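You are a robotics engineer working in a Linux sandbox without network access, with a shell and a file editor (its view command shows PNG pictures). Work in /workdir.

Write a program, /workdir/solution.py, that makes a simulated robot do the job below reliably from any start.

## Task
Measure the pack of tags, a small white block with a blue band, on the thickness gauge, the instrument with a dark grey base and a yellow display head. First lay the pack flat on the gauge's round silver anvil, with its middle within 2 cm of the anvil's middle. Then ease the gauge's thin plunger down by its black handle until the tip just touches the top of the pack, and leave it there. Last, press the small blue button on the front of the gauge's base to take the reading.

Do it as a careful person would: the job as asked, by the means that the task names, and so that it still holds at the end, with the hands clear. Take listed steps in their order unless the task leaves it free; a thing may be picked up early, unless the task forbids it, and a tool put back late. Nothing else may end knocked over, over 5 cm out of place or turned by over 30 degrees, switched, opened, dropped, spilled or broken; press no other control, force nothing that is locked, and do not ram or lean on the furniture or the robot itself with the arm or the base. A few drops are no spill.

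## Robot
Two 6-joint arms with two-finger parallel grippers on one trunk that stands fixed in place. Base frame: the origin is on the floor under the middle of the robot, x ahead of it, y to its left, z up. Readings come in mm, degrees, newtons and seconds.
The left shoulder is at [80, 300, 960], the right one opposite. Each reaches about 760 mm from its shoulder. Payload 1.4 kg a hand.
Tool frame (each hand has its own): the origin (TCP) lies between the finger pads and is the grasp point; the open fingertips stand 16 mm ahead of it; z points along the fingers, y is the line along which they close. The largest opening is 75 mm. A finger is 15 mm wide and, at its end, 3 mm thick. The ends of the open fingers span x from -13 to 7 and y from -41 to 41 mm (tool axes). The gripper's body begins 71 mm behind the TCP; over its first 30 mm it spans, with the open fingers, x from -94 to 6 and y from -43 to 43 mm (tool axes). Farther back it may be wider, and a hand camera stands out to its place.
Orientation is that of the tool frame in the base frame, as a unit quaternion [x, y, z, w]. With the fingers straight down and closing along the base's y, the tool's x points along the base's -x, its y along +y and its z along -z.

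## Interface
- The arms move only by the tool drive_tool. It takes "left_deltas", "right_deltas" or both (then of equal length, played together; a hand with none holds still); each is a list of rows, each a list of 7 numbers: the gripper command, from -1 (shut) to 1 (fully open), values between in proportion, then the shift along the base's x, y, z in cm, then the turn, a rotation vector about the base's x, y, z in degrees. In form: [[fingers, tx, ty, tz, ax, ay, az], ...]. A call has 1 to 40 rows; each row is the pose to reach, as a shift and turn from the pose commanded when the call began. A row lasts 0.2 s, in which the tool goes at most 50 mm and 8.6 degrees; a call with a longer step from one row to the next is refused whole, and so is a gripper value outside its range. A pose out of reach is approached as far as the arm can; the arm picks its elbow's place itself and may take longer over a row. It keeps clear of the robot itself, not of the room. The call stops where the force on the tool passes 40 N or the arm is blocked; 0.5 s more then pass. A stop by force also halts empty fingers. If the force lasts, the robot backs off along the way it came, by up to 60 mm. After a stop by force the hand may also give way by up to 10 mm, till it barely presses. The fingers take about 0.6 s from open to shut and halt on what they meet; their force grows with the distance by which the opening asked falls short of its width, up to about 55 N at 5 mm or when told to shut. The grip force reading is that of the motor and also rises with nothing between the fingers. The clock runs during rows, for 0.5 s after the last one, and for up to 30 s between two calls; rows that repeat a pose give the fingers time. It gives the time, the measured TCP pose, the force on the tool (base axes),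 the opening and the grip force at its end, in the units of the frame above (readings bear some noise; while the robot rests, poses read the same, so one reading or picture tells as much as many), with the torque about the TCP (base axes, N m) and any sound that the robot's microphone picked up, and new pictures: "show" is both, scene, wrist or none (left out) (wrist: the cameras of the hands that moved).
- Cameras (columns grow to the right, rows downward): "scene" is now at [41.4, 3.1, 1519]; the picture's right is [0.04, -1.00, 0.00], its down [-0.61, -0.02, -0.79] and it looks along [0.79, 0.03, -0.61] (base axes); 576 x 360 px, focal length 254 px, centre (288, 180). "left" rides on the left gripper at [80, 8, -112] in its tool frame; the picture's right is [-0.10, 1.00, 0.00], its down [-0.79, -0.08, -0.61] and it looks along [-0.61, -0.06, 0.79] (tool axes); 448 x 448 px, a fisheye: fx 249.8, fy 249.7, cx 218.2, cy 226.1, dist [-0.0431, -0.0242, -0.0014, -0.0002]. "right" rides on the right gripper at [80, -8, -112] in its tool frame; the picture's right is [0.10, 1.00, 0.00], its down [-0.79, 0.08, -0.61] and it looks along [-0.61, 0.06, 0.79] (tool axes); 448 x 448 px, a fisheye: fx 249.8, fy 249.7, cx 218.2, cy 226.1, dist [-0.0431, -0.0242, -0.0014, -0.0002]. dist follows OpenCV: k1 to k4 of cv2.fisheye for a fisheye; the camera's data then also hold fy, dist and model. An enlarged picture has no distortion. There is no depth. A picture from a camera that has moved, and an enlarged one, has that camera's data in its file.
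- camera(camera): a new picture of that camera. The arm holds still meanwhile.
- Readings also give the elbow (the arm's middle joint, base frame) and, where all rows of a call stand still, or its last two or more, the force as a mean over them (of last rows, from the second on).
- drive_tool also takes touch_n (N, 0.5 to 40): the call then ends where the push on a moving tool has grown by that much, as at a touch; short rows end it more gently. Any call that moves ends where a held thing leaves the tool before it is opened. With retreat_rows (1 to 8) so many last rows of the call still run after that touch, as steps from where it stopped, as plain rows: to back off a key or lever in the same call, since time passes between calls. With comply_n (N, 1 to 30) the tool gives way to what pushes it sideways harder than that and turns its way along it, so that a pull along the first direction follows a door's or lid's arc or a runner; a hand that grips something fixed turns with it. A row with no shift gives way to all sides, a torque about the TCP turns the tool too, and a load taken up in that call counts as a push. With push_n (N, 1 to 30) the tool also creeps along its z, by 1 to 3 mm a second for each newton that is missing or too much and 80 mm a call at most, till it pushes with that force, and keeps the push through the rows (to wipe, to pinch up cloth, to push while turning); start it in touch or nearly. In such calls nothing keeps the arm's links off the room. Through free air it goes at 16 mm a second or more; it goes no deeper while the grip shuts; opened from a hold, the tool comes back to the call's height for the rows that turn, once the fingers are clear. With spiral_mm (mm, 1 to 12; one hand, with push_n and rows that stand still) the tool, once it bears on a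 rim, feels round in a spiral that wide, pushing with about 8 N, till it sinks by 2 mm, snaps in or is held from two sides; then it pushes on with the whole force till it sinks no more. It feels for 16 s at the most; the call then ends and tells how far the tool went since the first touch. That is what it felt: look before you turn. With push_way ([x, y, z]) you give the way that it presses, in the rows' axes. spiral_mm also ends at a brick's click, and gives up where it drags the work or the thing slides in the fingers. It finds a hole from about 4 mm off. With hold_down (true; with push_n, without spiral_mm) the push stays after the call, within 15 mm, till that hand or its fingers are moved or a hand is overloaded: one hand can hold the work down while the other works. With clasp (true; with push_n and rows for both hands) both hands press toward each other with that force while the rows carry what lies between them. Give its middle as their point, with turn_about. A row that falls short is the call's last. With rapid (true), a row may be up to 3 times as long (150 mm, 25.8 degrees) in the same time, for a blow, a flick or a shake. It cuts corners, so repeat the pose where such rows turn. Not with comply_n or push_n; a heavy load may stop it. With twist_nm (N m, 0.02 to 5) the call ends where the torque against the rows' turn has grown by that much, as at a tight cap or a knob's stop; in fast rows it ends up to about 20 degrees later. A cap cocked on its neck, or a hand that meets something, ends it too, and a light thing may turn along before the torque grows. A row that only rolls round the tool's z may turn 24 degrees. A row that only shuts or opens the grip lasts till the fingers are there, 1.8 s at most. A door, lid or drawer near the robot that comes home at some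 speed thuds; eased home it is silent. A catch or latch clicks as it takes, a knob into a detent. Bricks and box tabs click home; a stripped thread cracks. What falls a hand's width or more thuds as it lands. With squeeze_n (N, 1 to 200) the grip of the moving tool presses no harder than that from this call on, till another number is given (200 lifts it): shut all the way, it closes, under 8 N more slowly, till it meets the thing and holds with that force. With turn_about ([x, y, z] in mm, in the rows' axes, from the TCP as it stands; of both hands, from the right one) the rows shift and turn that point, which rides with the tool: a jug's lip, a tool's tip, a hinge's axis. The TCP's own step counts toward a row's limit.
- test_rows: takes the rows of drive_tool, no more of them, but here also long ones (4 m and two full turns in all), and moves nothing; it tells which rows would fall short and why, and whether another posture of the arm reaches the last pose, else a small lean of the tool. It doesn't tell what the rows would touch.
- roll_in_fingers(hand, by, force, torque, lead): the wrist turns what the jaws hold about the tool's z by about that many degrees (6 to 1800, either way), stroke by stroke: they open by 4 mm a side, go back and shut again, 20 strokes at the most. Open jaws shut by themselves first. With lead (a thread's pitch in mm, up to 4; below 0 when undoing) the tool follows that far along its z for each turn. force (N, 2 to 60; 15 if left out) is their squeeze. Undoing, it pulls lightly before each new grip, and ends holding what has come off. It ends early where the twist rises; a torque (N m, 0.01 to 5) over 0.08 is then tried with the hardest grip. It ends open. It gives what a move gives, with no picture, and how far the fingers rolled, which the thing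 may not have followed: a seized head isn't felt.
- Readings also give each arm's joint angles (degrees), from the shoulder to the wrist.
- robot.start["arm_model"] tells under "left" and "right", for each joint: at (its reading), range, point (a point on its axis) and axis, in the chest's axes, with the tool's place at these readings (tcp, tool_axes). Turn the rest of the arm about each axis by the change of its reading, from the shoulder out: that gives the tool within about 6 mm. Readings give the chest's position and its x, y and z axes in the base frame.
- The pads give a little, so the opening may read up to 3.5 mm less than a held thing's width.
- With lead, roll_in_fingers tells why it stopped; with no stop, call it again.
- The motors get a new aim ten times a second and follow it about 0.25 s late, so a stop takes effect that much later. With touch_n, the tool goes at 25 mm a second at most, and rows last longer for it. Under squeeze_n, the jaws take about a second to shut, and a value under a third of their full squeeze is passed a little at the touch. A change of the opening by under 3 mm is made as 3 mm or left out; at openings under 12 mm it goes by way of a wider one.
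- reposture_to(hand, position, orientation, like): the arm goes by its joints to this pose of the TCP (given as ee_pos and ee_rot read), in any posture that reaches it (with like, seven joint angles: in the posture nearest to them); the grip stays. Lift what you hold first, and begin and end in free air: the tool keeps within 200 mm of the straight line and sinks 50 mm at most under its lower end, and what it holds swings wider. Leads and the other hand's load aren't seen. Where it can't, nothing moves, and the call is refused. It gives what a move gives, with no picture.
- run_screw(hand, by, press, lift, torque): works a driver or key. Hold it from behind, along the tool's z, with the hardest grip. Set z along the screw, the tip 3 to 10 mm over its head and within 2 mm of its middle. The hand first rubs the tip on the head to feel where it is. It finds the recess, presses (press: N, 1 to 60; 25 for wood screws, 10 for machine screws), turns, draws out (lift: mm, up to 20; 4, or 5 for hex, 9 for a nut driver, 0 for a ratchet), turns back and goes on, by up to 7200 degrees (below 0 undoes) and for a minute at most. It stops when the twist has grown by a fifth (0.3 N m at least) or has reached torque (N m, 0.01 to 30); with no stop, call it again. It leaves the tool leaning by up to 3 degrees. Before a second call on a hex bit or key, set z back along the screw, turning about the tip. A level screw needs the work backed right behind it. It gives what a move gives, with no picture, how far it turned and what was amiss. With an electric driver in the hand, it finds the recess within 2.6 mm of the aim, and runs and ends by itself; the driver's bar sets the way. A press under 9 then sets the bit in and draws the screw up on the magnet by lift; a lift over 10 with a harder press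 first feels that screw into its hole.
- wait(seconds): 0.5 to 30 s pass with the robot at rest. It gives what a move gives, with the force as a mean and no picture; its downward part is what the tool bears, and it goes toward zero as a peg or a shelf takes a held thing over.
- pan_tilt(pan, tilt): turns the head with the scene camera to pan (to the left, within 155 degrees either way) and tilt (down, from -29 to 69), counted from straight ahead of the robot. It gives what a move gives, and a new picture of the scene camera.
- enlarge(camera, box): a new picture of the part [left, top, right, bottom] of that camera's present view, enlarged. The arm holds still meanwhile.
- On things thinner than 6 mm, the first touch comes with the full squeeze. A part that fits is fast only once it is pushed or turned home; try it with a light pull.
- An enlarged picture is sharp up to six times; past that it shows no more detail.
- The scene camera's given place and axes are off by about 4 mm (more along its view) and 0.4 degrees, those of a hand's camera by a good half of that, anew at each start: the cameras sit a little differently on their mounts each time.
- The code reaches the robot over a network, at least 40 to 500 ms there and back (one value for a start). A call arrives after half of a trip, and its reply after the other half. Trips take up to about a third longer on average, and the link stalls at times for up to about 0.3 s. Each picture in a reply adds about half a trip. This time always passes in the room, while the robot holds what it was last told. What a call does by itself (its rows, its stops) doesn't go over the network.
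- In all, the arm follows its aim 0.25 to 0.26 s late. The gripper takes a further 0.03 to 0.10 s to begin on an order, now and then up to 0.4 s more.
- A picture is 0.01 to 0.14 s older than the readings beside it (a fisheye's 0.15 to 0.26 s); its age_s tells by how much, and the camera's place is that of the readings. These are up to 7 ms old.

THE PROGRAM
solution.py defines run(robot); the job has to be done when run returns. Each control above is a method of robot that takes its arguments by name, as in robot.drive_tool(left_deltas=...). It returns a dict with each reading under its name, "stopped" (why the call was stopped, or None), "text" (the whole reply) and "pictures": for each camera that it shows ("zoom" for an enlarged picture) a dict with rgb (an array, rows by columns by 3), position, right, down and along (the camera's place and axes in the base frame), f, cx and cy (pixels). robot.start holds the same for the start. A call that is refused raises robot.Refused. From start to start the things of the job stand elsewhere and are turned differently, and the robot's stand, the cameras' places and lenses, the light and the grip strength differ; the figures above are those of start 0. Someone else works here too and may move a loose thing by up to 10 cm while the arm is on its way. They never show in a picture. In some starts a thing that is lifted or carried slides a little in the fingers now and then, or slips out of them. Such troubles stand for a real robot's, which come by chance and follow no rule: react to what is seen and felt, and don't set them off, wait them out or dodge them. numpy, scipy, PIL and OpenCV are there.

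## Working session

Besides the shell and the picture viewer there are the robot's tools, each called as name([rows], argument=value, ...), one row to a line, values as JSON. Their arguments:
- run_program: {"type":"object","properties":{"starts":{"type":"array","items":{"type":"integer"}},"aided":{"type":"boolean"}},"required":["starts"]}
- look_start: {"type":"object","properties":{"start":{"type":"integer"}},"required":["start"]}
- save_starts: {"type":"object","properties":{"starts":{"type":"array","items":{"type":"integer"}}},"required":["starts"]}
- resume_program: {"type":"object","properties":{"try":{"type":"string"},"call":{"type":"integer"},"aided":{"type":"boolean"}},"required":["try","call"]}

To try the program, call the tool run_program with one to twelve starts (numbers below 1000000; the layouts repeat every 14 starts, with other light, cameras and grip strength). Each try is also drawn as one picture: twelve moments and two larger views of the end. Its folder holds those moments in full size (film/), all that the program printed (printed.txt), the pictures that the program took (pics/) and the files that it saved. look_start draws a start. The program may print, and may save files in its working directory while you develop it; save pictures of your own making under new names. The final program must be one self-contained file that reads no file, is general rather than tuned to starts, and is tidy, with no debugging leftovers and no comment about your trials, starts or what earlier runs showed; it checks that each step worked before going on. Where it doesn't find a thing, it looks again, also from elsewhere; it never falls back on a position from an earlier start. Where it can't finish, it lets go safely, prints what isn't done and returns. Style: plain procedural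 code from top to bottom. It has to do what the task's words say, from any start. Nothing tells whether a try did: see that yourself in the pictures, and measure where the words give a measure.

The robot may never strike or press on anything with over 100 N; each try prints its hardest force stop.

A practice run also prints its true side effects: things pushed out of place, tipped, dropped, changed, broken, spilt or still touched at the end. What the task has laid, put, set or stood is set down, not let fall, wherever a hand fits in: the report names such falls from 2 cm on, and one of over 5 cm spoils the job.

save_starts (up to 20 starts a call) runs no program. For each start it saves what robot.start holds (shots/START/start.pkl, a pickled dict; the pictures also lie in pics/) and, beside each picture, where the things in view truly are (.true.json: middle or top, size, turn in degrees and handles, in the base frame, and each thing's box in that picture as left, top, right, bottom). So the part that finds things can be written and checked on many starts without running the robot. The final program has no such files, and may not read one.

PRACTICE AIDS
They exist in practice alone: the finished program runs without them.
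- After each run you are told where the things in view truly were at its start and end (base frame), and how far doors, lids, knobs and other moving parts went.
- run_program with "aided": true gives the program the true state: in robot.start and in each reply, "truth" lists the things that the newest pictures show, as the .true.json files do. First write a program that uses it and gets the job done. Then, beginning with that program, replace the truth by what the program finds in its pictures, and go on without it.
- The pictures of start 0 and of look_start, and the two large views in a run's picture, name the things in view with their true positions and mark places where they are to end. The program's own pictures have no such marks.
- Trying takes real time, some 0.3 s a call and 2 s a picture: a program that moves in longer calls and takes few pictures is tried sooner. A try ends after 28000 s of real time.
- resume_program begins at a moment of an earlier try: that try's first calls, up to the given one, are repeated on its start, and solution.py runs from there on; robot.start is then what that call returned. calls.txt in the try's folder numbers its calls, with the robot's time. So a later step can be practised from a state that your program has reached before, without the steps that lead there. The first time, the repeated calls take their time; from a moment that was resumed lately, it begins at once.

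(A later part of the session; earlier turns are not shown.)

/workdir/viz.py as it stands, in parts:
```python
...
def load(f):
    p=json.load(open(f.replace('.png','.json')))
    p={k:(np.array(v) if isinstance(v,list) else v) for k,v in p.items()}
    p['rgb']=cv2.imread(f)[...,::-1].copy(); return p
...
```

```bash
cd /workdir; cat vis.py shapes.py arm.py
```

```text
import itertools

import cv2
import numpy as np
from numpy.linalg import inv, norm
from scipy.ndimage import map_coordinates
from scipy.spatial import ConvexHull
from scipy.spatial.transform import Rotation


# ---------------------------------------------------------------- poses (4 x 4, mm and degrees)

def pose(place=(0, 0, 0), turn=(0, 0, 0)):
    """Pose from a place and a rotation vector; both may be stacks."""
    place, turn = np.broadcast_arrays(np.asarray(place, float), np.asarray(turn, float))
    out = np.zeros(place.shape[:-1] + (4, 4))
    out[..., :3, :3] = Rotation.from_rotvec(turn.copy(), degrees=True).as_matrix()
    out[..., :3, 3] = place
    out[..., 3, 3] = 1
    return out


def turn_of(frame):
    return Rotation.from_matrix(frame[:3, :3]).as_rotvec(degrees=True)


def carry(frame, points):
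    """Points moved by a pose, or by each of a stack of poses."""
    moved = np.asarray(points, float) @ np.swapaxes(frame[..., :3, :3], -1, -2)
    return moved + (frame[:, None, :3, 3] if frame.ndim == 3 else frame[:3, 3])


def nudged(frame, axes, step):
    """A pose shifted by step[:3] and turned by step[3:], both in the given axes."""
    step = np.asarray(step, float)
    return axes @ pose(step[..., :3], step[..., 3:]) @ inv(axes) @ frame


def grid(*ranges):
    return np.array(list(itertools.product(*[np.atleast_1d(r) for r in ranges])), float)


# ---------------------------------------------------------------- shapes

def block(x, y, z, bevel=0.0):
    """Corners of a box with bevelled edges."""
    low, high = np.array([x, y, z], float).T
    signs = grid(*[(-1, 1)] * 3)
    half = (high - low) / 2
    return np.vstack([(low + high) / 2 + signs * (half - bevel + bevel * e) for e in np.eye(3)])


def drum(x, y, z, radius, bevel=0.0):
    """Corners of a cylinder with bevelled rims; its axis is the one given as a range."""
    axis = [np.size(v) for v in (x, y, z)].index(2)
    start, end = (x, y, z)[axis]
    middle = np.array([np.mean(v) for v in (x, y, z)], float)
    angles = np.linspace(0, 2 * np.pi, 24, endpoint=False)
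    ring = np.insert(np.c_[np.cos(angles), np.sin(angles)], axis, 0, axis=1)
    rings = []
    for level, inset in ((start, bevel), (start + bevel, 0), (end - bevel, 0), (end, bevel)):
        middle[axis] = level
        rings.append(middle + ring * (radius - inset))
    return np.vstack(rings)


def solid(corners, tone=None, bare_axis=None):
    """A convex part. tone tells how it stands out (None: it only hides other things);
    faces square to bare_axis do not show that tone."""
    hull = ConvexHull(corners)
    planes = hull.equations
    edges = [(*np.delete(hull.simplices[i], k), i, j)
             for i, others in enumerate(hull.neighbors) for k, j in enumerate(others)
             if j > i and planes[i, :3] @ planes[j, :3] < 0.99999]
    painted = np.ones(len(planes), bool) if bare_axis is None else abs(planes[:, bare_axis]) < 0.9
    return dict(corners=np.asarray(corners, float), planes=planes, edges=np.array(edges), painted=painted,
                bounds=np.unique(planes.round(5), axis=0), tone=tone)


def moved(parts, frame):
    """The same parts at another pose."""
    return [dict(part, corners=carry(frame, part['corners']), planes=part['planes'] @ inv(frame),
                 bounds=part['bounds'] @ inv(frame)) for part in parts]


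# ---------------------------------------------------------------- fitting shapes to pictures

DARK, BLUE, YELLOW, PLAIN = range(4)


def make_view(picture):
    """A picture with its camera's pose and one white-balanced map for each tone."""
    rgb = picture['rgb'].astype(np.float32)
    light = rgb.min(axis=2)
    rgb /= np.median(rgb[light >= np.percentile(light, 70)], axis=0) + 1
    red, green, blue = np.moveaxis(cv2.GaussianBlur(rgb, (0, 0), 0.7), 2, 0)
    grey = (red + green + blue) / 3
    camera = pose(picture['position'])
    axes = np.column_stack([picture['right'], picture['down'], picture['along']])
    camera[:3, :3] = Rotation.from_matrix(axes).as_matrix()
    return dict(picture, camera=camera, hiders=[],
                maps=np.stack([-grey, blue - red, (red + green) / 2 - blue, 2.5 * grey]))


def project(view, points):
    """Pixel coordinates (column, row) of points."""
    x, y, z = np.moveaxis(carry(inv(view['camera']), points), -1, 0)
    if 'dist' in view:
        radius = np.hypot(x, y) + 1e-9
        angle = np.minimum(np.arctan2(radius, z), 1.3)
        scale = angle * np.polyval(np.r_[view['dist'][::-1], 1], angle ** 2) / radius
    else:
        scale = 1 / np.maximum(z, 1)
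    return np.stack([view['cx'] - 0.5 + view['f'] * scale * x, view['cy'] - 0.5 + view['f'] * scale * y], axis=-1)


def in_picture(view, pixels, margin=4):
    height, width = view['maps'].shape[1:]
    inside = ((pixels >= margin) & (pixels < np.array([width, height]) - 1 - margin)).all(axis=-1)
    if 'dist' in view:
        inside &= norm(pixels - [view['cx'], view['cy']], axis=-1) < 0.9 * view['f']
    return inside


def hidden(eye, points, parts):
    """Which points lie behind one of the parts."""
    rays = points - eye
    last = 1 - 1.5 / norm(rays, axis=1)
    behind = np.zeros(len(points), bool)
    for part in parts:
        slope = rays @ part['bounds'][:, :3].T + 1e-12
        crossing = -(part['bounds'] @ np.r_[eye, 1]) / slope
        enter = np.where(slope < 0, crossing, 0).max(axis=1)
        leave = np.where(slope > 0, crossing, np.inf).min(axis=1)
        behind |= np.maximum(enter, 0) < np.minimum(leave, last)
    return behind


def outline(view, parts, frame, spacing=5.0):
    """Visible points on the parts' outlines: place in the parts' frame, inward direction
    in the picture, tone and the part's number."""
    eye = carry(inv(frame), view['camera'][:3, 3])
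    hiders = moved(view['hiders'], inv(frame))
    rows = [np.zeros((0, 11))]
    for number, part in enumerate(parts):
        if part['tone'] is None:
            continue
        shown = (part['planes'] @ np.r_[eye, 1] > 0) & part['painted']
        a, b, i, j = part['edges'][shown[part['edges'][:, 2]] != shown[part['edges'][:, 3]]].T
        if not len(a):
            continue
        start, along = part['corners'][a], part['corners'][b] - part['corners'][a]
        face, other = part['planes'][np.where(shown[i], i, j), :3], part['planes'][np.where(shown[i], j, i), :3]
        inward = face * np.sum(face * other, axis=1, keepdims=True) - other
        ends = [project(view, carry(frame, p)) for p in (start, start + along)]
        total = np.r_[0, np.cumsum(np.minimum(norm(ends[1] - ends[0], axis=1), 600) + 1e-6)]
        stations = np.arange(spacing / 2, total[-1], spacing)
        k = np.searchsorted(total, stations) - 1
        frac = ((stations - total[k]) / np.diff(total)[k])
        points = start[k] + along[k] * frac[:, None]
        free = ~hidden(eye, points, [p for p in parts if p is not part] + hiders)
        rows.append(np.c_[points, along[k], inward[k], np.tile([part['tone'], number], (len(k), 1))][free])
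    rows = np.vstack(rows)
    points = rows[:, :3]
    pixels, ahead, inside = [project(view, carry(frame, points + 1e-3 * d)) for d in (0, rows[:, 3:6], rows[:, 6:9])]
    normals = (ahead - pixels) @ [[0, 1], [-1, 0]]
    normals *= np.sign(np.sum(normals * (inside - pixels), axis=1, keepdims=True)) / (norm(normals, axis=1, keepdims=True) + 1e-12)
    keep = in_picture(view, pixels)
    return points[keep], normals[keep], rows[keep, 9].astype(int), rows[keep, 10].astype(int)


def coarse_scores(view, parts, frame, candidates, blur):
    """How well the outline, as it looks at frame, follows the picture's edges at each candidate pose."""
    if blur not in view.setdefault('slopes', {}):
        soft = [cv2.GaussianBlur(m, (0, 0), blur) for m in view['maps']]
        slopes = np.stack([np.stack(np.gradient(m)[::-1], axis=-1) for m in soft]) * blur
        view['slopes'][blur] = slopes / np.sqrt(np.sum(slopes ** 2, axis=-1, keepdims=True) + 0.03 ** 2)
    points, normals, tones, _ = outline(view, parts, frame, spacing=2.5 * blur)
    pixels = project(view, carry(candidates, points))
    inside = in_picture(view, pixels)
    column, row = np.moveaxis(np.rint(pixels * inside[..., None]).astype(int), -1, 0)
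    match = np.sum(view['slopes'][blur][tones, row, column] * normals, axis=-1)
    match = np.where(tones == PLAIN, 0.5 * match ** 4, np.maximum(match, 0) ** 4)
    return np.sum(match * inside, axis=1) / max(len(points), 10)


def find_edges(view, pixels, normals, tones, reach):
    """Offset along each normal to the likeliest edge nearby, and that edge's strength (0 to 1)."""
    offsets = np.arange(-int(2 * reach) - 2, int(2 * reach) + 3)
    sideways = normals @ [[0, 1], [-1, 0]]
    spots = (pixels[:, None, None] + normals[:, None, None] * offsets[None, :, None, None]
             + sideways[:, None, None] * np.array([-1.5, 0, 1.5])[None, None, :, None])
    layer = np.broadcast_to(tones[:, None, None], spots.shape[:-1])
    profile = map_coordinates(view['maps'], [layer, spots[..., 1], spots[..., 0]], order=1, mode='nearest').mean(axis=2)
    slope = np.gradient(profile, axis=1)
    slope = np.where(tones[:, None] == PLAIN, abs(slope), np.maximum(slope, 0))
    before, here, after = slope[:, :-2], slope[:, 1:-1], slope[:, 2:]
    place = offsets[1:-1] + np.clip((after - before) / np.maximum(4 * here - 2 * before - 2 * after, 1e-6), -0.5, 0.5)
    strength = here ** 2 / (here ** 2 + 0.035 ** 2) * ((here >= before) & (here > after))
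    best = np.argmax(strength * np.sqrt(here) * np.exp(-0.5 * (place / reach) ** 2), axis=1)
    index = np.arange(len(pixels))
    return place[index, best], strength[index, best]


def refine(views, parts, frame, prior, axes, slack, reaches=(6, 4, 3, 2, 1.5, 1.5)):
    """Pull a pose onto the edges in the views. It may leave prior by about slack (mm and degrees
    in the given axes). Returns the pose and, for each part, the outline's points found and expected."""
    weight = 1 / np.asarray(slack, float) ** 2
    for reach in reaches:
        normal, gradient = np.diag(weight), np.zeros(6)
        found, expected = np.zeros(len(parts)), np.zeros(len(parts))
        away = inv(axes) @ frame @ inv(prior) @ axes
        gradient -= weight * np.r_[away[:3, 3], turn_of(away)]
        for view in views:
            points, normals, tones, numbers = outline(view, parts, frame)
            pixels = project(view, carry(frame, points))
            offset, strength = find_edges(view, pixels, normals, tones, reach)
            shifted = project(view, carry(nudged(frame, axes, 0.01 * np.eye(6)), points))
            jacobian = np.sum((shifted - pixels) * normals, axis=-1).T / 0.01
            trust = strength * np.where(tones == PLAIN, 0.4, 1) / (1 + (offset / (0.6 * reach)) ** 2) / reach
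            normal = normal + jacobian.T @ (jacobian * trust[:, None])
            gradient += jacobian.T @ (trust * offset)
            found += np.bincount(numbers, strength * (abs(offset) < 1.2), len(parts))
            expected += np.bincount(numbers, minlength=len(parts))
        frame = nudged(frame, axes, np.linalg.solve(normal, gradient))
    return frame, found, expected


# ---------------------------------------------------------------- the things

# The gauge's frame has its origin on the anvil's top, y toward the gauge's front and z up.
BENCH_Z, BASE_Z, TIP_Z, HANDLE_TOP_Z = -90.0, -40.0, 50.0, 122.0
BUTTON = np.array([-40.0, 96.0, -59.0])
HEAD = np.array([0.0, -27.0, 205.0])
GAUGE = [solid(block((-80, 80), (-154.5, 84.7), (BENCH_Z - 1, BASE_Z), 3.5), DARK),
         solid(block((-41.7, 41.7), (-40, -14.5), (176, 235), 7), YELLOW),
         solid(block((-18, 18), (-115.5, -19.3), (140, 170), 2.5), DARK),
         solid(block((-40, 40), (-16, -13), (193, 227)), DARK),
         solid(drum(BUTTON[0], (90, BUTTON[1]), BUTTON[2], 7.5, 0.5), BLUE),
         solid(drum(0, 0, (BASE_Z, -2), 26), PLAIN, bare_axis=2),
         solid(drum(0, -105.3, (BASE_Z - 2, 210), 13, 1.5), PLAIN),
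         solid(block((-83, -79), (36, 64), (BENCH_Z, -56)), PLAIN),
         solid(block((-83, -79), (-135, -107), (BENCH_Z, -56)), PLAIN)]
PLUNGER = [solid(block((-12, 12), (-10, 34.4), (110.2, HANDLE_TOP_Z - 0.3), 3), DARK),
           solid(drum(0, -5.3, (TIP_Z, 179), 2.8), PLAIN)]

# The pack's frame has its origin in the pack's middle and x along its length.
PACK_HALF = np.array([43.0, 27.0, 15.0])
PACK = [solid(block((-11.8, 11.8), (-27.2, 27.2), (-15.2, 15.2)), BLUE, bare_axis=0),
        solid(block(*np.c_[-PACK_HALF, PACK_HALF], 2.2), PLAIN)]

# The ends of the open fingers, in the tool's frame.
FINGER_ENDS = [solid([(x, side * (37.5 + y), z) for x, y, z in
                      [(7, -0.3, 14), (-4, -0.3, 14), (7, 1.9, 14), (-4, 1.9, 14),
                       (-19, 0, -2), (-31, 0, -22), (7, 0, -22), (7, 9.6, -22)]], DARK) for side in (-1, 1)]


def hand_shape(opening):
    """A gripper, a little oversize, as it hides other things."""
    finger = [(x, y, z) for x, z, thick in [(8, 16, 4), (-6, 16, 4), (8, -64, 29), (-96, -64, 29), (-96, -45, 15)]
              for y in (-1, thick)]
    return ([solid([(x, side * (opening / 2 + y), z) for x, y, z in finger]) for side in (-1, 1)]
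            + [solid(block((-96, 8), (-46, 46), (-100, -64))), solid(drum(-44, 0, (-220, -90), 34))])


def aimed(point, heading, tilt, touch=(0, 0, 0)):
    """Tool pose with the tool's point touch at point, the fingers leaning by tilt from straight down toward heading."""
    return pose(point, (0, 0, heading)) @ pose(turn=(0, 180 - tilt, 0)) @ pose(-np.asarray(touch, float))


# ---------------------------------------------------------------- the robot
#
# rig holds the robot, its latest readings and what is known of the scene. Each camera (and with it,
# its hand) is a little off in its own way, so rig['frame'] has a transform for each of them, from
# the base frame as it reads to the gauge's frame. All planning is done in the gauge's frame.

OPEN, SHUT = 1.0, -1.0


class Unfinished(Exception):
    """The job cannot go on."""


def note(rig, reply):
    rig['now'] = reply
    return reply


def tool_as_read(rig, hand):
    return pose(rig['now'][hand + '_ee_pos'], Rotation.from_quat(rig['now'][hand + '_ee_rot']).as_rotvec(degrees=True))


def tool_pose(rig, hand='right'):
    return rig['frame'][hand] @ tool_as_read(rig, hand)


def tool_force(rig):
    return rig['frame']['right'][:3, :3] @ rig['now']['right_wrist_force']


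def rows_through(rig, hand, goals, pace):
    """Rows that lead from the present pose through the goals, by at most pace mm a row."""
    start = previous = tool_as_read(rig, hand)
    rows = []
    for goal in goals:
        goal = inv(rig['frame'][hand]) @ goal
        shift, turn = goal[:3, 3] - previous[:3, 3], turn_of(goal @ inv(previous))
        count = int(np.ceil(max(norm(shift) / pace, norm(turn) / 6, 1)))
        for share in np.arange(1, count + 1) / count:
            facing = pose(turn=share * turn) @ previous @ inv(start)
            rows.append([rig['grip'][hand], *(previous[:3, 3] + share * shift - start[:3, 3]) / 10, *turn_of(facing)])
        previous = goal
    return [[float(v) for v in row] for row in rows]


def drive(rig, *goals, hand='right', pace=25.0, **options):
    """Move a hand through the goals. Returns whether it got through without a stop."""
    rows = rows_through(rig, hand, goals, pace)
    while len(rows) > 39:
        pace *= 1.2
        rows = rows_through(rig, hand, goals, pace)
    reply = note(rig, rig['robot'].drive_tool(**{hand + '_deltas': rows + rows[-1:]}, **options))
    return not reply['stopped']


def set_grip(rig, grip, **options):
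    rig['grip']['right'] = grip
    note(rig, rig['robot'].drive_tool(right_deltas=[[grip, 0, 0, 0, 0, 0, 0]] * 5, **options))
    return rig['now']['right_grip_width']


def miss(rig, goal):
    """How far the right hand is from a pose: the shift (mm) and the angle (degrees) that are left."""
    here = tool_pose(rig)
    return goal[:3, 3] - here[:3, 3], norm(turn_of(goal @ inv(here)))


def settle(rig, goal, within=1.5, tries=6, pace=10.0):
    """Creep up on a pose, against the joints' friction. Returns the distance that is left."""
    for _ in range(tries):
        shift, angle = miss(rig, goal)
        if (norm(shift) < within and angle < within) or not drive(rig, goal, pace=pace):
            break
    return norm(miss(rig, goal)[0])


def view_of(rig, camera, picture):
    """A view whose camera is placed in the gauge's frame, with both hands in the way."""
    view = make_view(picture)
    view['camera'] = rig['frame'][camera] @ view['camera'] @ rig['mount'][camera]
    view['source'] = camera
    for hand in ('left', 'right'):
        view['hiders'] += moved(hand_shape(rig['now'][hand + '_grip_width']), tool_pose(rig, hand))
    return view


def snapshot(rig, camera):
    return view_of(rig, camera, rig['robot'].camera(camera=camera)['pictures'][camera])


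def close_up(rig, view, point, radius):
    """An enlarged view round a point; view is one that the same camera took from where it is now."""
    height, width = view['maps'].shape[1:]
    half = max(view['f'] * radius / norm(point - view['camera'][:3, 3]), height / 12)
    middle = np.clip(project(view, point), half, np.array([width, height]) - half)
    box = np.clip(np.r_[middle - half, middle + half], 0, [width, height] * 2)
    reply = rig['robot'].enlarge(camera=view['source'], box=[int(v) for v in box])
    return view_of(rig, view['source'], reply['pictures']['zoom'])


def best_fit(view, parts, candidates, scores, apart, prior, axes, slack, tries=3):
    """Refine the best few candidates and keep the one whose outline is found most fully."""
    fits = []
    for _ in range(tries):
        start = candidates[np.argmax(scores)]
        scores = np.where(norm(candidates[:, :3, 3] - start[:3, 3], axis=1) < apart, -1, scores)
        fits.append(refine([view], parts, start, start if prior is None else prior, start if axes is None else axes,
                           slack, reaches=(6, 6, 4, 4, 3, 2, 1.5, 1.5)))
    return max(fits, key=lambda fit: fit[1].sum() / (fit[2].sum() + 10))


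def calibrate_mount(rig):
    """Find where the right hand's camera really sits from how it sees the open fingers."""
    view = snapshot(rig, 'right')
    view['hiders'] = []
    tool, camera = tool_pose(rig), view['camera']
    fingers, found, expected = refine([view], FINGER_ENDS, tool, tool, camera, [2, 2, 3, 0.2, 0.2, 0.2],
                                      reaches=(8, 6, 6, 4, 3, 2, 1.5, 1.5))
    if (found < 0.45 * expected).any():
        return False
    rig['mount']['right'] = rig['mount']['right'] @ inv(camera) @ tool @ inv(fingers) @ camera
    return True


def sight_axes(view, point):
    """Axes at the camera with z toward a point."""
    axes = view['camera'].copy()
    swing = Rotation.align_vectors([point - axes[:3, 3]], [axes[:3, 2]])[0]
    axes[:3, :3] = swing.as_matrix() @ axes[:3, :3]
    return axes


def register(rig, view, doubt=3.0, pack=None):
    """Correct a camera's frame, and the view, by where the view shows the gauge. doubt: by how
    many degrees the camera may be off. Returns whether the gauge was seen well enough."""
    axes = sight_axes(view, np.zeros(3))
    blur = max(3, round(view['f'] / 110))
    step = np.degrees(1.5 * blur / view['f'])
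    swings = step * np.arange(-np.ceil(doubt / step), np.ceil(doubt / step) + 1)
    candidates = nudged(np.eye(4), axes, grid(0, 0, 0, swings, swings, np.linspace(-0.5, 0.5, 5) * doubt))
    hands = view['hiders']
    view['hiders'] = hands + ([] if pack is None else moved(PACK[1:], pack))
    scores = coarse_scores(view, GAUGE, np.eye(4), candidates, blur)
    apart = 2.1 * np.radians(step) * norm(axes[:3, 3])
    gauge, found, expected = best_fit(view, GAUGE, candidates, scores, apart, np.eye(4), axes,
                                      np.array([2, 2, 2, 0.5, 0.5, 0.5]) * doubt)
    view['hiders'] = hands
    print('  reg', view['source'], round(found.sum()), round(expected.sum()), np.round(carry(inv(gauge), tool_pose(rig)[:3, 3]) - tool_pose(rig)[:3, 3], 1), np.round(turn_of(gauge), 1))  # DEV
    if found.sum() < max(40, 0.45 * expected.sum()):
        return False
    rig['frame'][view['source']] = inv(gauge) @ rig['frame'][view['source']]
    view['camera'] = inv(gauge) @ view['camera']
    view['hiders'] = moved(hands, inv(gauge))
    return True
```

```bash
cd /workdir; cat exp1.py spy.py; cat mont.py vdbg.py; ls runs/006_start6 runs/006_start6/pics
```

```text
np.set_printoptions(precision=1,suppress=True,linewidth=200)
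def run(robot):
    a=np.array(robot.truth['thickness gauge anvil']['top'])
    rig=dict(robot=robot,now=robot.start,frame={k:pose(-a) for k in ('scene','left','right')},mount={k:np.eye(4) for k in ('scene','left','right')},grip=dict(left=OPEN,right=OPEN))
    print(calibrate_mount(rig),rig['mount']['right'][:3,3])
    def raw(d,tag='',n=1,**k):
        note(rig,robot.drive_tool(right_deltas=[[rig['grip']['right'],*(np.array(d)/10*(i+1)/n),0,0,0] for i in range(n)]+[[rig['grip']['right'],*(np.array(d)/10),0,0,0]]*2,**k))
        T=tool_pose(rig); print(tag,d,T[:3,3]-ref[:3,3],turn_of(T@inv(ref)),'F',tool_force(rig),rig['now']['stopped'],robot.truth['thickness gauge plunger']['now'] if k else '',robot.truth['thickness gauge read button']['now'] if k else '',[l for l in rig['now']['text'].split('\n') if 'sound' in l or 'heard' in l])
    here=tool_pose(rig); up=here.copy(); up[2,3]=60
    drive(rig,up,aimed([-200,0,60],0,53))
    L=tool_pose(rig,'left'); L[2,3]=70
    drive(rig,L,aimed([-140,480,70],-71,58,touch=(80,8,-112)),hand='left')
    lv=snapshot(rig,'left'); register(rig,lv,9); z=close_up(rig,lv,np.array([-20,0,70.]),190); register(rig,z,2)
    ref=aimed([-120,0,35],0,53); drive(rig,ref); print(settle(rig,ref))
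    register(rig,snapshot(rig,'right'),9)
    ref=tool_pose(rig)
    for d in [(0,0,4)]*4+[(0,0,-4)]*5+[(4,0,0)]*4+[(-4,0,0)]*4+[(0,4,0)]*3+[(0,-4,0)]*4: raw(d)
    register(rig,snapshot(rig,'right'),3)
    tip=(7,0,14)
    drive(rig,aimed([-100,40,140],-20,70,tip)); register(rig,snapshot(rig,'right'),3)
    set_grip(rig,SHUT)
    ref=aimed([0,20,137],-20,70,tip); drive(rig,ref); print(settle(rig,ref)); register(rig,snapshot(rig,'right'),3); print(settle(rig,ref))
    close_up(rig,lv,np.array([-20,0,110.]),130)
    ref=aimed([0,20,122],-20,70,tip)
    for i in range(14):
        raw((0,0,-5),'plunger',show='scene')
        if robot.truth['thickness gauge plunger']['now']>18: break
    close_up(rig,lv,np.array([-20,0,110.]),130); register(rig,snapshot(rig,'right'),3)
    for i in range(3): raw((0,0,12),'up',n=2,show='scene')
    drive(rig,aimed([-90,60,140],-20,65,tip),aimed([-100,130,20],-25,50,tip))
    register(rig,snapshot(rig,'right'),3)
    tip=(-2,-2.5,13)
    ref=aimed(BUTTON+[0,22,0],-25,50,tip); drive(rig,ref); register(rig,snapshot(rig,'right'),3)
    ref=aimed(BUTTON+[0,8,0],-25,50,tip); print(settle(rig,ref)); register(rig,snapshot(rig,'right'),3)
    ref=aimed(BUTTON,-25,50,tip)
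    for i in range(12):
        raw((0,-4,0),'button',show='wrist')
        if robot.truth['thickness gauge read button']['now']>2.9 or tool_force(rig)[1]>25: break
    print(rig['now']['text'])
    v=snapshot(rig,'right'); register(rig,v,3); close_up(rig,v,BUTTON,40); close_up(rig,lv,HEAD,60)
    for i in range(3): raw((0,15,0),'back',n=2,show='wrist')
    close_up(rig,lv,HEAD,60)


import pickle as _pickle, traceback as _tb
class _Spy:
    def __init__(s, r): s._r = r; s.start = r.start; s.Refused = r.Refused; s.log = [('start', {}, r.start)]; s.truth = {}; s._t(r.start)
    def _t(s, r):
        for t in r.get('truth') or []: s.truth[t['name']] = t
    def __getattr__(s, n):
        def f(**k):
            r = getattr(s._r, n)(**k); s.log.append((n, k, r)); s._t(r); return r
        return f
_run = run
def run(robot):
    s = _Spy(robot)
    try: _run(s)
    finally: _pickle.dump(s.log, open('log.pkl', 'wb'))
import sys,cv2,numpy as np
def mont(files,out,cols=2,scale=1.0):
    ims=[cv2.imread(f) if isinstance(f,str) else f for f in files]
    ims=[cv2.resize(i,None,fx=scale,fy=scale,interpolation=cv2.INTER_CUBIC if scale>1 else cv2.INTER_AREA) if scale!=1 else i for i in ims]
    h=max(i.shape[0] for i in ims); w=max(i.shape[1] for i in ims)
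    rows=(len(ims)+cols-1)//cols
    g=np.zeros((rows*h,cols*w,3),np.uint8)
    for k,i in enumerate(ims):
        r,c=divmod(k,cols); g[r*h:r*h+i.shape[0],c*w:c*w+i.shape[1]]=i
    cv2.imwrite(out,g)
if __name__=='__main__':
    mont(sys.argv[4:],sys.argv[1],int(sys.argv[2]),float(sys.argv[3]))
from vis import *
def draw(view,parts,frame,txt=None,s=1.5):
    im=cv2.resize(np.ascontiguousarray(view['rgb'][...,::-1]),None,fx=s,fy=s,interpolation=cv2.INTER_CUBIC)
    pts,n,t,_=outline(view,parts,frame,4)
    px=project(view,carry(frame,pts))
    if len(px):
        off,st=find_edges(view,px,n,t,1.5)
        for p,o,q in zip(px,off,st):
            cv2.circle(im,tuple(np.rint(((p+.5)*s-.5)*16).astype(int)),14,(0,255,0) if abs(o)<1.2 and q>.4 else (0,0,255),-1,cv2.LINE_AA,4)
    if txt: cv2.putText(im,txt,(4,16),0,.5,(255,0,255),1)
    return im
runs/006_start6:
calls.txt
film
film.png
log.pkl
pics
printed.txt
solution.py

runs/006_start6/pics:
000_left.json
000_left.png
000_right.json
000_right.png
000_scene.json
000_scene.png
001_right.json
001_right.png
005_left.json
005_left.png
006_zoom.json
006_zoom.png
009_right.json
009_right.png
040_right.json
040_right.png
043_right.json
043_right.png
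054_right.json
054_right.png
060_zoom.json
060_zoom.png
061_scene.json
061_scene.png
062_scene.json
062_scene.png
063_scene.json
063_scene.png
064_scene.json
064_scene.png
065_scene.json
065_scene.png
066_zoom.json
066_zoom.png
067_right.json
067_right.png
068_scene.json
068_scene.png
069_scene.json
069_scene.png
070_scene.json
070_scene.png
072_right.json
072_right.png
075_right.json
075_right.png
078_right.json
078_right.png
079_right.json
079_right.png
081_right.json
081_right.png
082_right.json
082_right.png
083_right.json
083_right.png
084_right.json
084_right.png
086_right.json
086_right.png
087_right.json
087_right.png
088_right.json
088_right.png
089_right.json
089_right.png
091_right.json
091_right.png
092_right.json
092_right.png
093_zoom.json
093_zoom.png
094_zoom.json
094_zoom.png
095_right.json
095_right.png
096_right.json
096_right.png
098_right.json
098_right.png
099_zoom.json
099_zoom.png
```

```bash
cd /workdir; P=runs/006_start6/pics; python3 mont.py m.png 3 1 $P/054_right.png $P/060_zoom.png $P/064_scene.png $P/065_scene.png $P/066_zoom.png $P/067_right.png; cat runs/006_start6/calls.txt | cut -c1-200 | sed -n 1,12p;  cat runs/006_start6/calls.txt | cut -c1-200 | sed -n 55,75p
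python3 - <<'E'
import pickle
L=pickle.load(open('runs/006_start6/log.pkl','rb'))
for i in (3,4,64,65):
    print(i,L[i][0],str(L[i][1])[:600]); print(L[i][2]['text'][:1500])
for t in L[65][2]['truth']: print(t)
E
```

```text
1 0.1 s camera
2 4.0 s drive_tool
3 5.9 s drive_tool
4 6.2 s camera
5 6.7 s enlarge
6 8.7 s drive_tool
7 9.8 s drive_tool
8 10.1 s camera
9 11.8 s drive_tool
10 13.2 s drive_tool
11 14.5 s drive_tool
12 15.8 s drive_tool
55 69.0 s enlarge
56 69.3 s camera
57 71.2 s drive_tool
58 72.9 s drive_tool
59 74.6 s drive_tool
60 77.6 s drive_tool
61 77.8 s camera
62 80.0 s drive_tool
63 80.3 s camera
64 81.9 s drive_tool
65 83.3 s drive_tool
66 83.5 s camera
67 85.2 s drive_tool
68 86.6 s drive_tool
69 88.0 s drive_tool
70 89.5 s drive_tool
71 91.0 s drive_tool
72 92.4 s drive_tool
73 93.8 s drive_tool
74 95.3 s drive_tool
75 96.7 s drive_tool
3 drive_tool {'left_deltas': [[1.0, 0.0, 0.0, 2.233333333333337, -4.5735312153736456e-17, 1.0263039031733895e-18, -3.959169421060383e-17], [1.0, 0.0, 0.0, 4.466666666666663, -4.5735312153736456e-17, 1.0263039031733895e-18, -3.959169421060383e-17], [1.0, 0.0, 0.0, 6.7, -4.5735312153736456e-17, 1.0263039031733895e-18, -3.959169421060383e-17], [1.0, 0.0, 0.0, 8.933333333333337, -4.5735312153736456e-17, 1.0263039031733895e-18, -3.959169421060383e-17], [1.0, 0.0, 0.0, 11.166666666666663, -4.5735312153736456e-17, 1.0263039031733895e-18, -3.959169421060383e-17], [1.0, 0.0, 0.0, 13.4, -4.5735312153736456e-17, 1.02
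time: 5.9
left_ee_pos: [396.6, 296.6, 1011.0]
left_ee_rot: [0.006, 1.0, -0.004, 0.006]
left_wrist_force: [1.3, -0.1, 1.7]
left_wrist_torque: [-0.02, 0.02, -0.02]
left_grip_width: 75.0
left_grasp_force: 0.1
left_joint angles: [0.4, 24.9, 0.0, 67.0, 87.5, 89.6, -0.3]
left_elbow: [191.0, 299.1, 1200.0]
left hand out of reach, approached as far as the arm can: row 6 (row 6: joint 4 at its end (1 is at the shoulder); short by 10.0 mm and 0.0 degrees)
right_ee_pos: [421.3, -176.1, 1008.9]
right_ee_rot: [-0.003, 0.897, 0.0, 0.442]
right_wrist_force: [3.1, 1.7, 1.0]
right_wrist_torque: [0.04, 0.08, 0.07]
right_grip_width: 75.0
right_grasp_force: 0.1
right_joint angles: [25.8, -9.2, 0.0, 119.2, 20.5, 110.1, 16.1]
right_elbow: [40.0, -309.9, 1221.0]
left joints allow a turn about the tool's z of: [120.0, -120.0]
chest position: [-0.2, -0.0, 959.9]
chest axes: [[1.0, 0.0, 0.0], [0.0, 1.0, 0.0], [0.0, 0.0, 1.0]]
head pan, tilt: [14.0, 37.0]
4 camera {'camera': 'left'}
taken
64 drive_tool {'right_deltas': [[-1.0, 0.20640004650267657, -0.956308549360525, 0.0389918288771355, -0.13796853663758737, -0.15288951100426845, -0.3675069677338619], [-1.0, 0.41280009300535314, -1.9126170987210507, 0.07798365775425964, -0.2759370732751764, -0.305779022008521, -0.7350139354677258], [-1.0, 0.41280009300535314, -1.9126170987210507, 0.07798365775425964, -0.2759370732751764, -0.305779022008521, -0.7350139354677258]]}
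time: 81.9
left_ee_pos: [396.6, 296.5, 1010.7]
left_ee_rot: [0.006, 1.0, -0.004, 0.005]
left_wrist_force: [-0.8, 0.2, 0.7]
left_wrist_torque: [-0.06, 0.02, 0.0]
left_grip_width: 75.0
left_grasp_force: 0.1
left_joint angles: [0.4, 25.0, 0.0, 66.9, 87.5, 89.6, -0.3]
left_elbow: [191.0, 298.9, 1199.1]
right_ee_pos: [576.5, -70.9, 883.5]
right_ee_rot: [0.185, 0.894, -0.115, 0.393]
right_wrist_force: [4.0, 2.2, 0.1]
right_wrist_torque: [-0.09, 0.03, -0.04]
right_grip_width: 0.0
right_grasp_force: 37.9
right_joint angles: [32.5, 52.2, 0.0, 58.5, 40.4, 130.6, 45.1]
right_elbow: [253.0, -177.0, 1121.9]
right joints allow a turn about the tool's z of: [70.0, -170.0]
chest position: [-0.2, -0.0, 959.9]
chest axes: [[1.0, 0.0, 0.0], [0.0, 1.0, 0.0], [0.0, 0.0, 1.0]]
head pan, tilt: [14.0, 37.0]
65 drive_tool {'right_deltas': [[-1.0, -0.028599953497325713, 0.03369145063947485, 0.618991828877131, 0.1587944001717121, -0.5522918712247037, 0.070362516332439], [-1.0, -0.057199906994651425, 0.0673829012789497, 1.237983657754262, 0.317588800343423, -1.104583742449408, 0.14072503266487713], [-1.0, -0.057199906994651425, 0.0673829012789497, 1.237983657754262, 0.317588800343423, -1.104583742449408, 0.14072503266487713]]}
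time: 83.3
left_ee_pos: [396.6, 296.5, 1010.7]
left_ee_rot: [0.006, 1.0, -0.004, 0.005]
left_wrist_force: [0.2, 1.1, -0.5]
left_wrist_torque: [0.0, 0.0, 0.02]
left_grip_width: 75.0
left_grasp_force: 0.2
left_joint angles: [0.4, 25.0, 0.0, 66.9, 87.5, 89.6, -0.3]
left_elbow: [191.0, 298.9, 1199.1]
right_ee_pos: [575.8, -70.8, 896.4]
right_ee_rot: [0.186, 0.89, -0.107, 0.401]
right_wrist_force: [-0.3, -0.3, -1.7]
right_wrist_torque: [0.06, -0.06, -0.04]
right_grip_width: 0.0
right_grasp_force: 37.4
right_joint angles: [32.6, 50.0, 0.0, 60.0, 39.4, 130.6, 44.6]
right_elbow: [246.8, -180.1, 1129.9]
right joints allow a turn about the tool's z of: [70.0, -170.0]
chest position: [-0.2, -0.0, 959.9]
chest axes: [[1.0, 0.0, 0.0], [0.0, 1.0, 0.0], [0.0, 0.0, 1.0]]
head pan, tilt: [14.0, 37.0]
{'name': 'blank tag pack', 'centre': [561.0, 42.0, 875.0], 'size': [86.0, 54.0, 30.0], 'yaw': -180.0, 'tilt': 0, 'foot_top_z': [860.0, 890.0]}
{'name': 'thickness gauge anvil', 'top': [620.0, -175.0, 950.0], 'size': [52.0, 52.0], 'yaw': 90.0}
{'name': 'thickness gauge plunger', 'centre': [620.0, -166.0, 1016.0], 'handles': [[620.0, -155.0, 1016.0]], 'moves': 'slides', 'axis': [0.0, 0.0, -1.0], 'now': 50.0, 'shut_open': [0.0, 50.0]}
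{'name': 'thickness gauge read button', 'centre': [580.0, -83.0, 891.0], 'handles': [[580.0, -79.0, 891.0]], 'moves': 'slides', 'axis': [0.0, -1.0, 0.0], 'now': -0.0, 'shut_open': [0.0, 3.0]}
{'name': 'wafer carrier', 'centre': [790.0, -173.0, 867.0], 'size': [118.0, 118.0, 15.0], 'yaw': 170.0, 'tilt': 0, 'foot_top_z': [860.0, 875.0]}
{'name': 'wafer tweezers', 'centre': [820.0, -37.0, 864.0], 'size': [122.0, 18.0, 8.0], 'yaw': 110.0, 'tilt': 0, 'foot_top_z': [860.0, 868.0]}
{'name': 'tool unit top drawer', 'centre': [700.0, 139.0, 728.0], 'handles': [[700.0, 364.0, 753.0]], 'moves': 'slides', 'axis': [0.0, 1.0, 0.0], 'now': 0.0, 'shut_open': [0.0, 408.0]}
{'name': 'chip tray', 'centre': [770.0, -363.0, 864.0], 'size': [51.0, 51.0, 8.0], 'yaw': 175.0, 'tilt': 0, 'foot_top_z': [860.0, 868.0]}
{'name': 'photoresist bottle', 'centre': [920.0, -253.0, 926.0], 'size': [62.0, 62.0, 133.0], 'yaw': 180.0, 'tilt': 0, 'foot_top_z': [860.0, 993.0]}
{'name': 'oxidised wafer', 'centre': [969.0, -11.0, 900.0], 'size': [100.0, 97.0, 1.0], 'yaw': 137.0, 'tilt': 0, 'foot_top_z': [900.0, 901.0]}
{'name': 'yellow wafer stand', 'centre': [970.0, -10.0, 880.0], 'size': [80.0, 80.0, 40.0], 'yaw': 90.0, 'tilt': 0, 'foot_top_z': [860.0, 900.0]}
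{'name': 'lid', 'centre': [920.0, -253.0, 986.0], 'size': [36.0, 36.0, 20.0], 'yaw': 180.0, 'tilt': 0, 'foot_top_z': [976.0, 996.0]}
{'name': 'tool unit third drawer', 'centre': [700.0, 142.0, 574.0], 'handles': [[700.0, 364.0, 600.0]], 'moves': 'slides', 'axis': [0.0, 1.0, 0.0], 'now': 0.0, 'shut_open': [0.0, 408.0]}
{'name': 'spray bottle', 'centre': [771.0, -433.0, 995.0], 'size': [111.0, 58.0, 270.0], 'yaw': 180.0, 'tilt': 0, 'foot_top_z': [860.0, 1130.0]}
```

View /workdir/m.png

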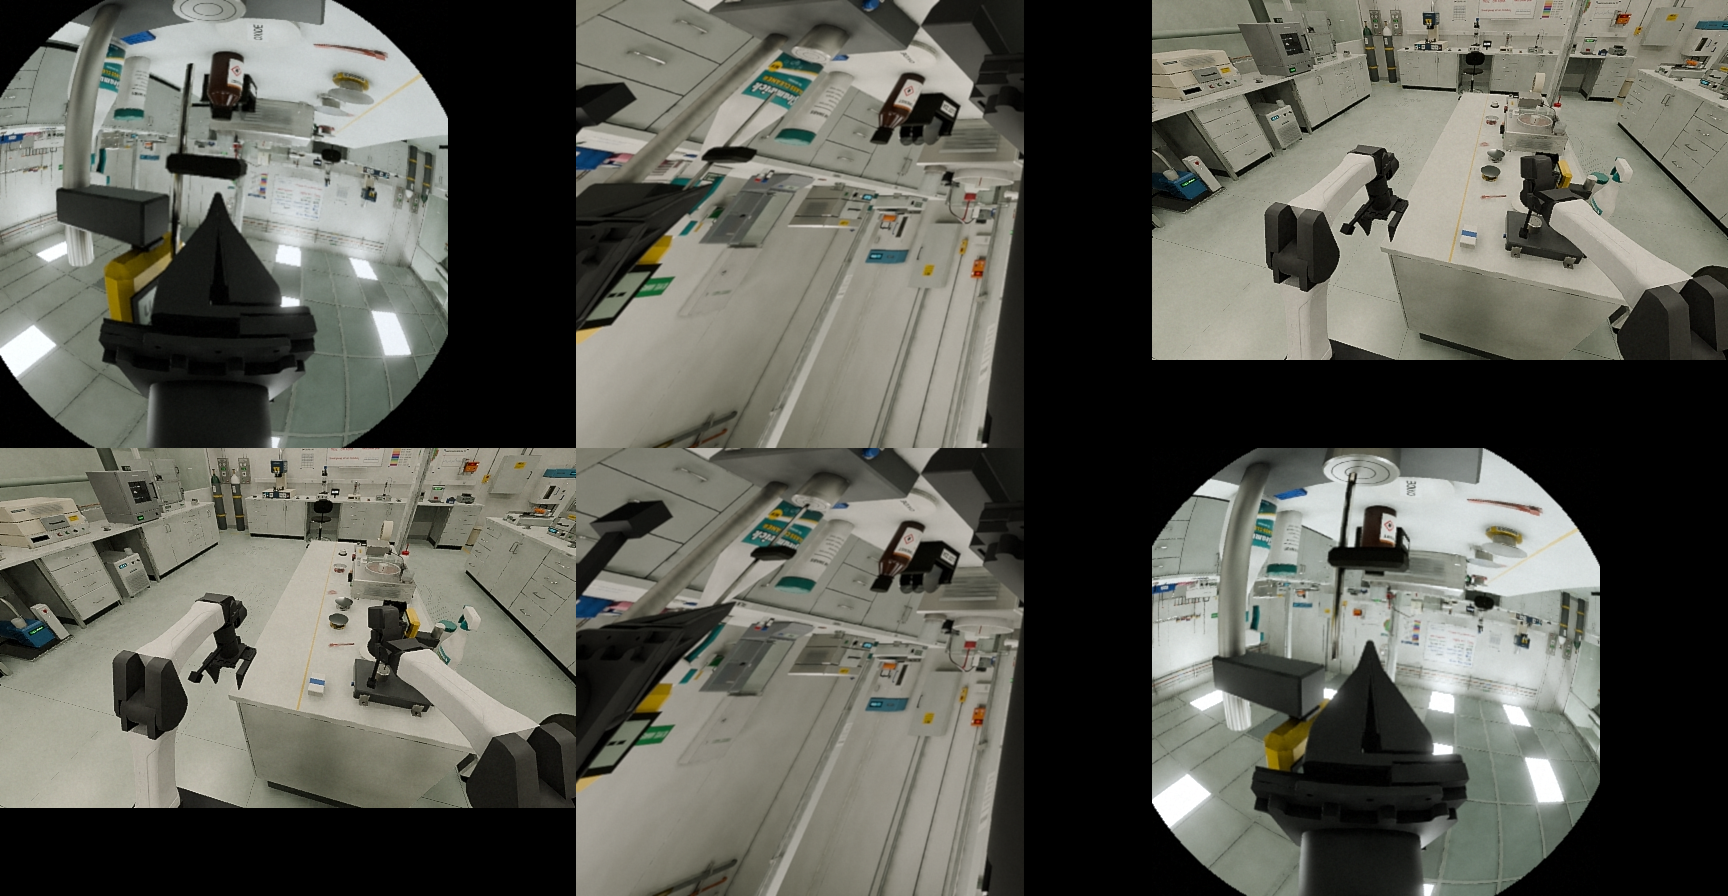

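```bash
cd /workdir; cat kin.py; python3 - <<'E'
import pickle
s=pickle.load(open('shots/0/start.pkl','rb'))
for j in s['arm_model']['right']['joints'] if 'joints' in s['arm_model']['right'] else [s['arm_model']['right']]: print(j)
E
```

```text
import pickle,numpy as np
from scipy.spatial.transform import Rotation as Rot
from scipy.optimize import least_squares
from lib0 import trot
AM=pickle.load(open('shots/0/start.pkl','rb'))['arm_model']
def fk(hand,q,pts=False):
    m=AM[hand]; R=np.eye(3); t=np.zeros(3); J=[]
    for i in range(7):
        a=np.array(m['axis'][i]); p=np.array(m['point'][i])
        J.append(R@p+t+[0,0,960])
        if not a.any(): continue
        Ri=Rot.from_rotvec(a/np.linalg.norm(a)*(q[i]-m['at'][i]),degrees=True).as_matrix()
        t=t+R@(p-Ri@p); R=R@Ri
    P=R@np.array(m['tcp'])+t+[0,0,960]; M=R@np.array(m['tool_axes']).T
    return (P,Rot.from_matrix(M),np.array(J)) if pts else (P,Rot.from_matrix(M))
def ik(hand,P,R,q0=None):
    m=AM[hand]; idx=[0,1,3,4,5,6]; rg=np.array(m['range'])[idx]
    def full(x):
        q=np.zeros(7); q[idx]=x; return q
    def res(x):
        p,r=fk(hand,full(x)); return np.r_[p-P,3*(r*R.inv()).as_rotvec(degrees=True)]
    s=least_squares(res,np.array(m['at'] if q0 is None else q0)[idx],bounds=(rg[:,0],rg[:,1]))
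    return np.round(s.x),round(float(np.linalg.norm(s.fun)),1)
if __name__=='__main__':
    for a in ([620,-175],[620,-275],[670,-225],[670,-175],[670,-275]):
        a=np.array(a+[950.]); print('anvil',a)
        print(' place',ik('right',a+[-33,0,20],trot(0,50)))
        print(' handle',ik('right',a+[-10,22,140],trot(0,50)))
        for yaw in (0,-20,-35,-45,-60): print(' button',yaw,ik('right',a+[-45,105,-48],trot(yaw,45)))
        for dy,dx in ((450,-80),(450,-120),(450,-160),(550,-120),(550,-160),(550,-200),(380,-60),(380,-120)):
            c=a+[dx,dy,70]; yaw=np.degrees(np.arctan2(-dy,-dx))+6
            R=trot(yaw,55); P=c-R.apply([80,8,-112])
            print(' L',dx,dy,np.round(P),round(yaw),ik('left',P,R))
    for p in ([460,-21],[580,-18],[530,42],[530,142],[680,50],[680,140],[500,-131]):
        print('pick',p,ik('right',np.array(p+[882.]),trot(0,50)),ik('right',np.array(p+[882.])+[-60,0,80],trot(0,45)))
{'at': [-0.27, 26.74, 0.0, 93.3, 59.96, 89.55, -0.29], 'range': [[-148.0, 173.0], [-88.0, 118.0], [0.0, 0.0], [2.0, 175.0], [-88.0, 88.0], [2.0, 178.0], [-118.0, 118.0]], 'point': [[60.0, -300.0, -40.9], [80.0, -300.1, 0.0], [80.0, -300.1, 0.0], [198.8, -300.6, 235.8], [440.9, -301.8, 165.1], [480.4, -302.0, 91.1], [440.9, -301.5, 55.8]], 'axis': [[0.0, 0.0, 1.0], [0.0048, 1.0, 0.0], [0.0, 0.0, 0.0], [0.0048, 1.0, 0.0], [0.0048, 1.0, 0.0], [-1.0, 0.0048, -0.0001], [0.0001, 0.0078, -1.0]], 'slides': [False, False, False, False, False, False, False], 'tcp': [396.9, -300.5, -75.2], 'tool_axes': [[-1.0, -0.0002, -0.0001], [-0.0002, 1.0, 0.0078], [0.0001, 0.0078, -1.0]]}
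```

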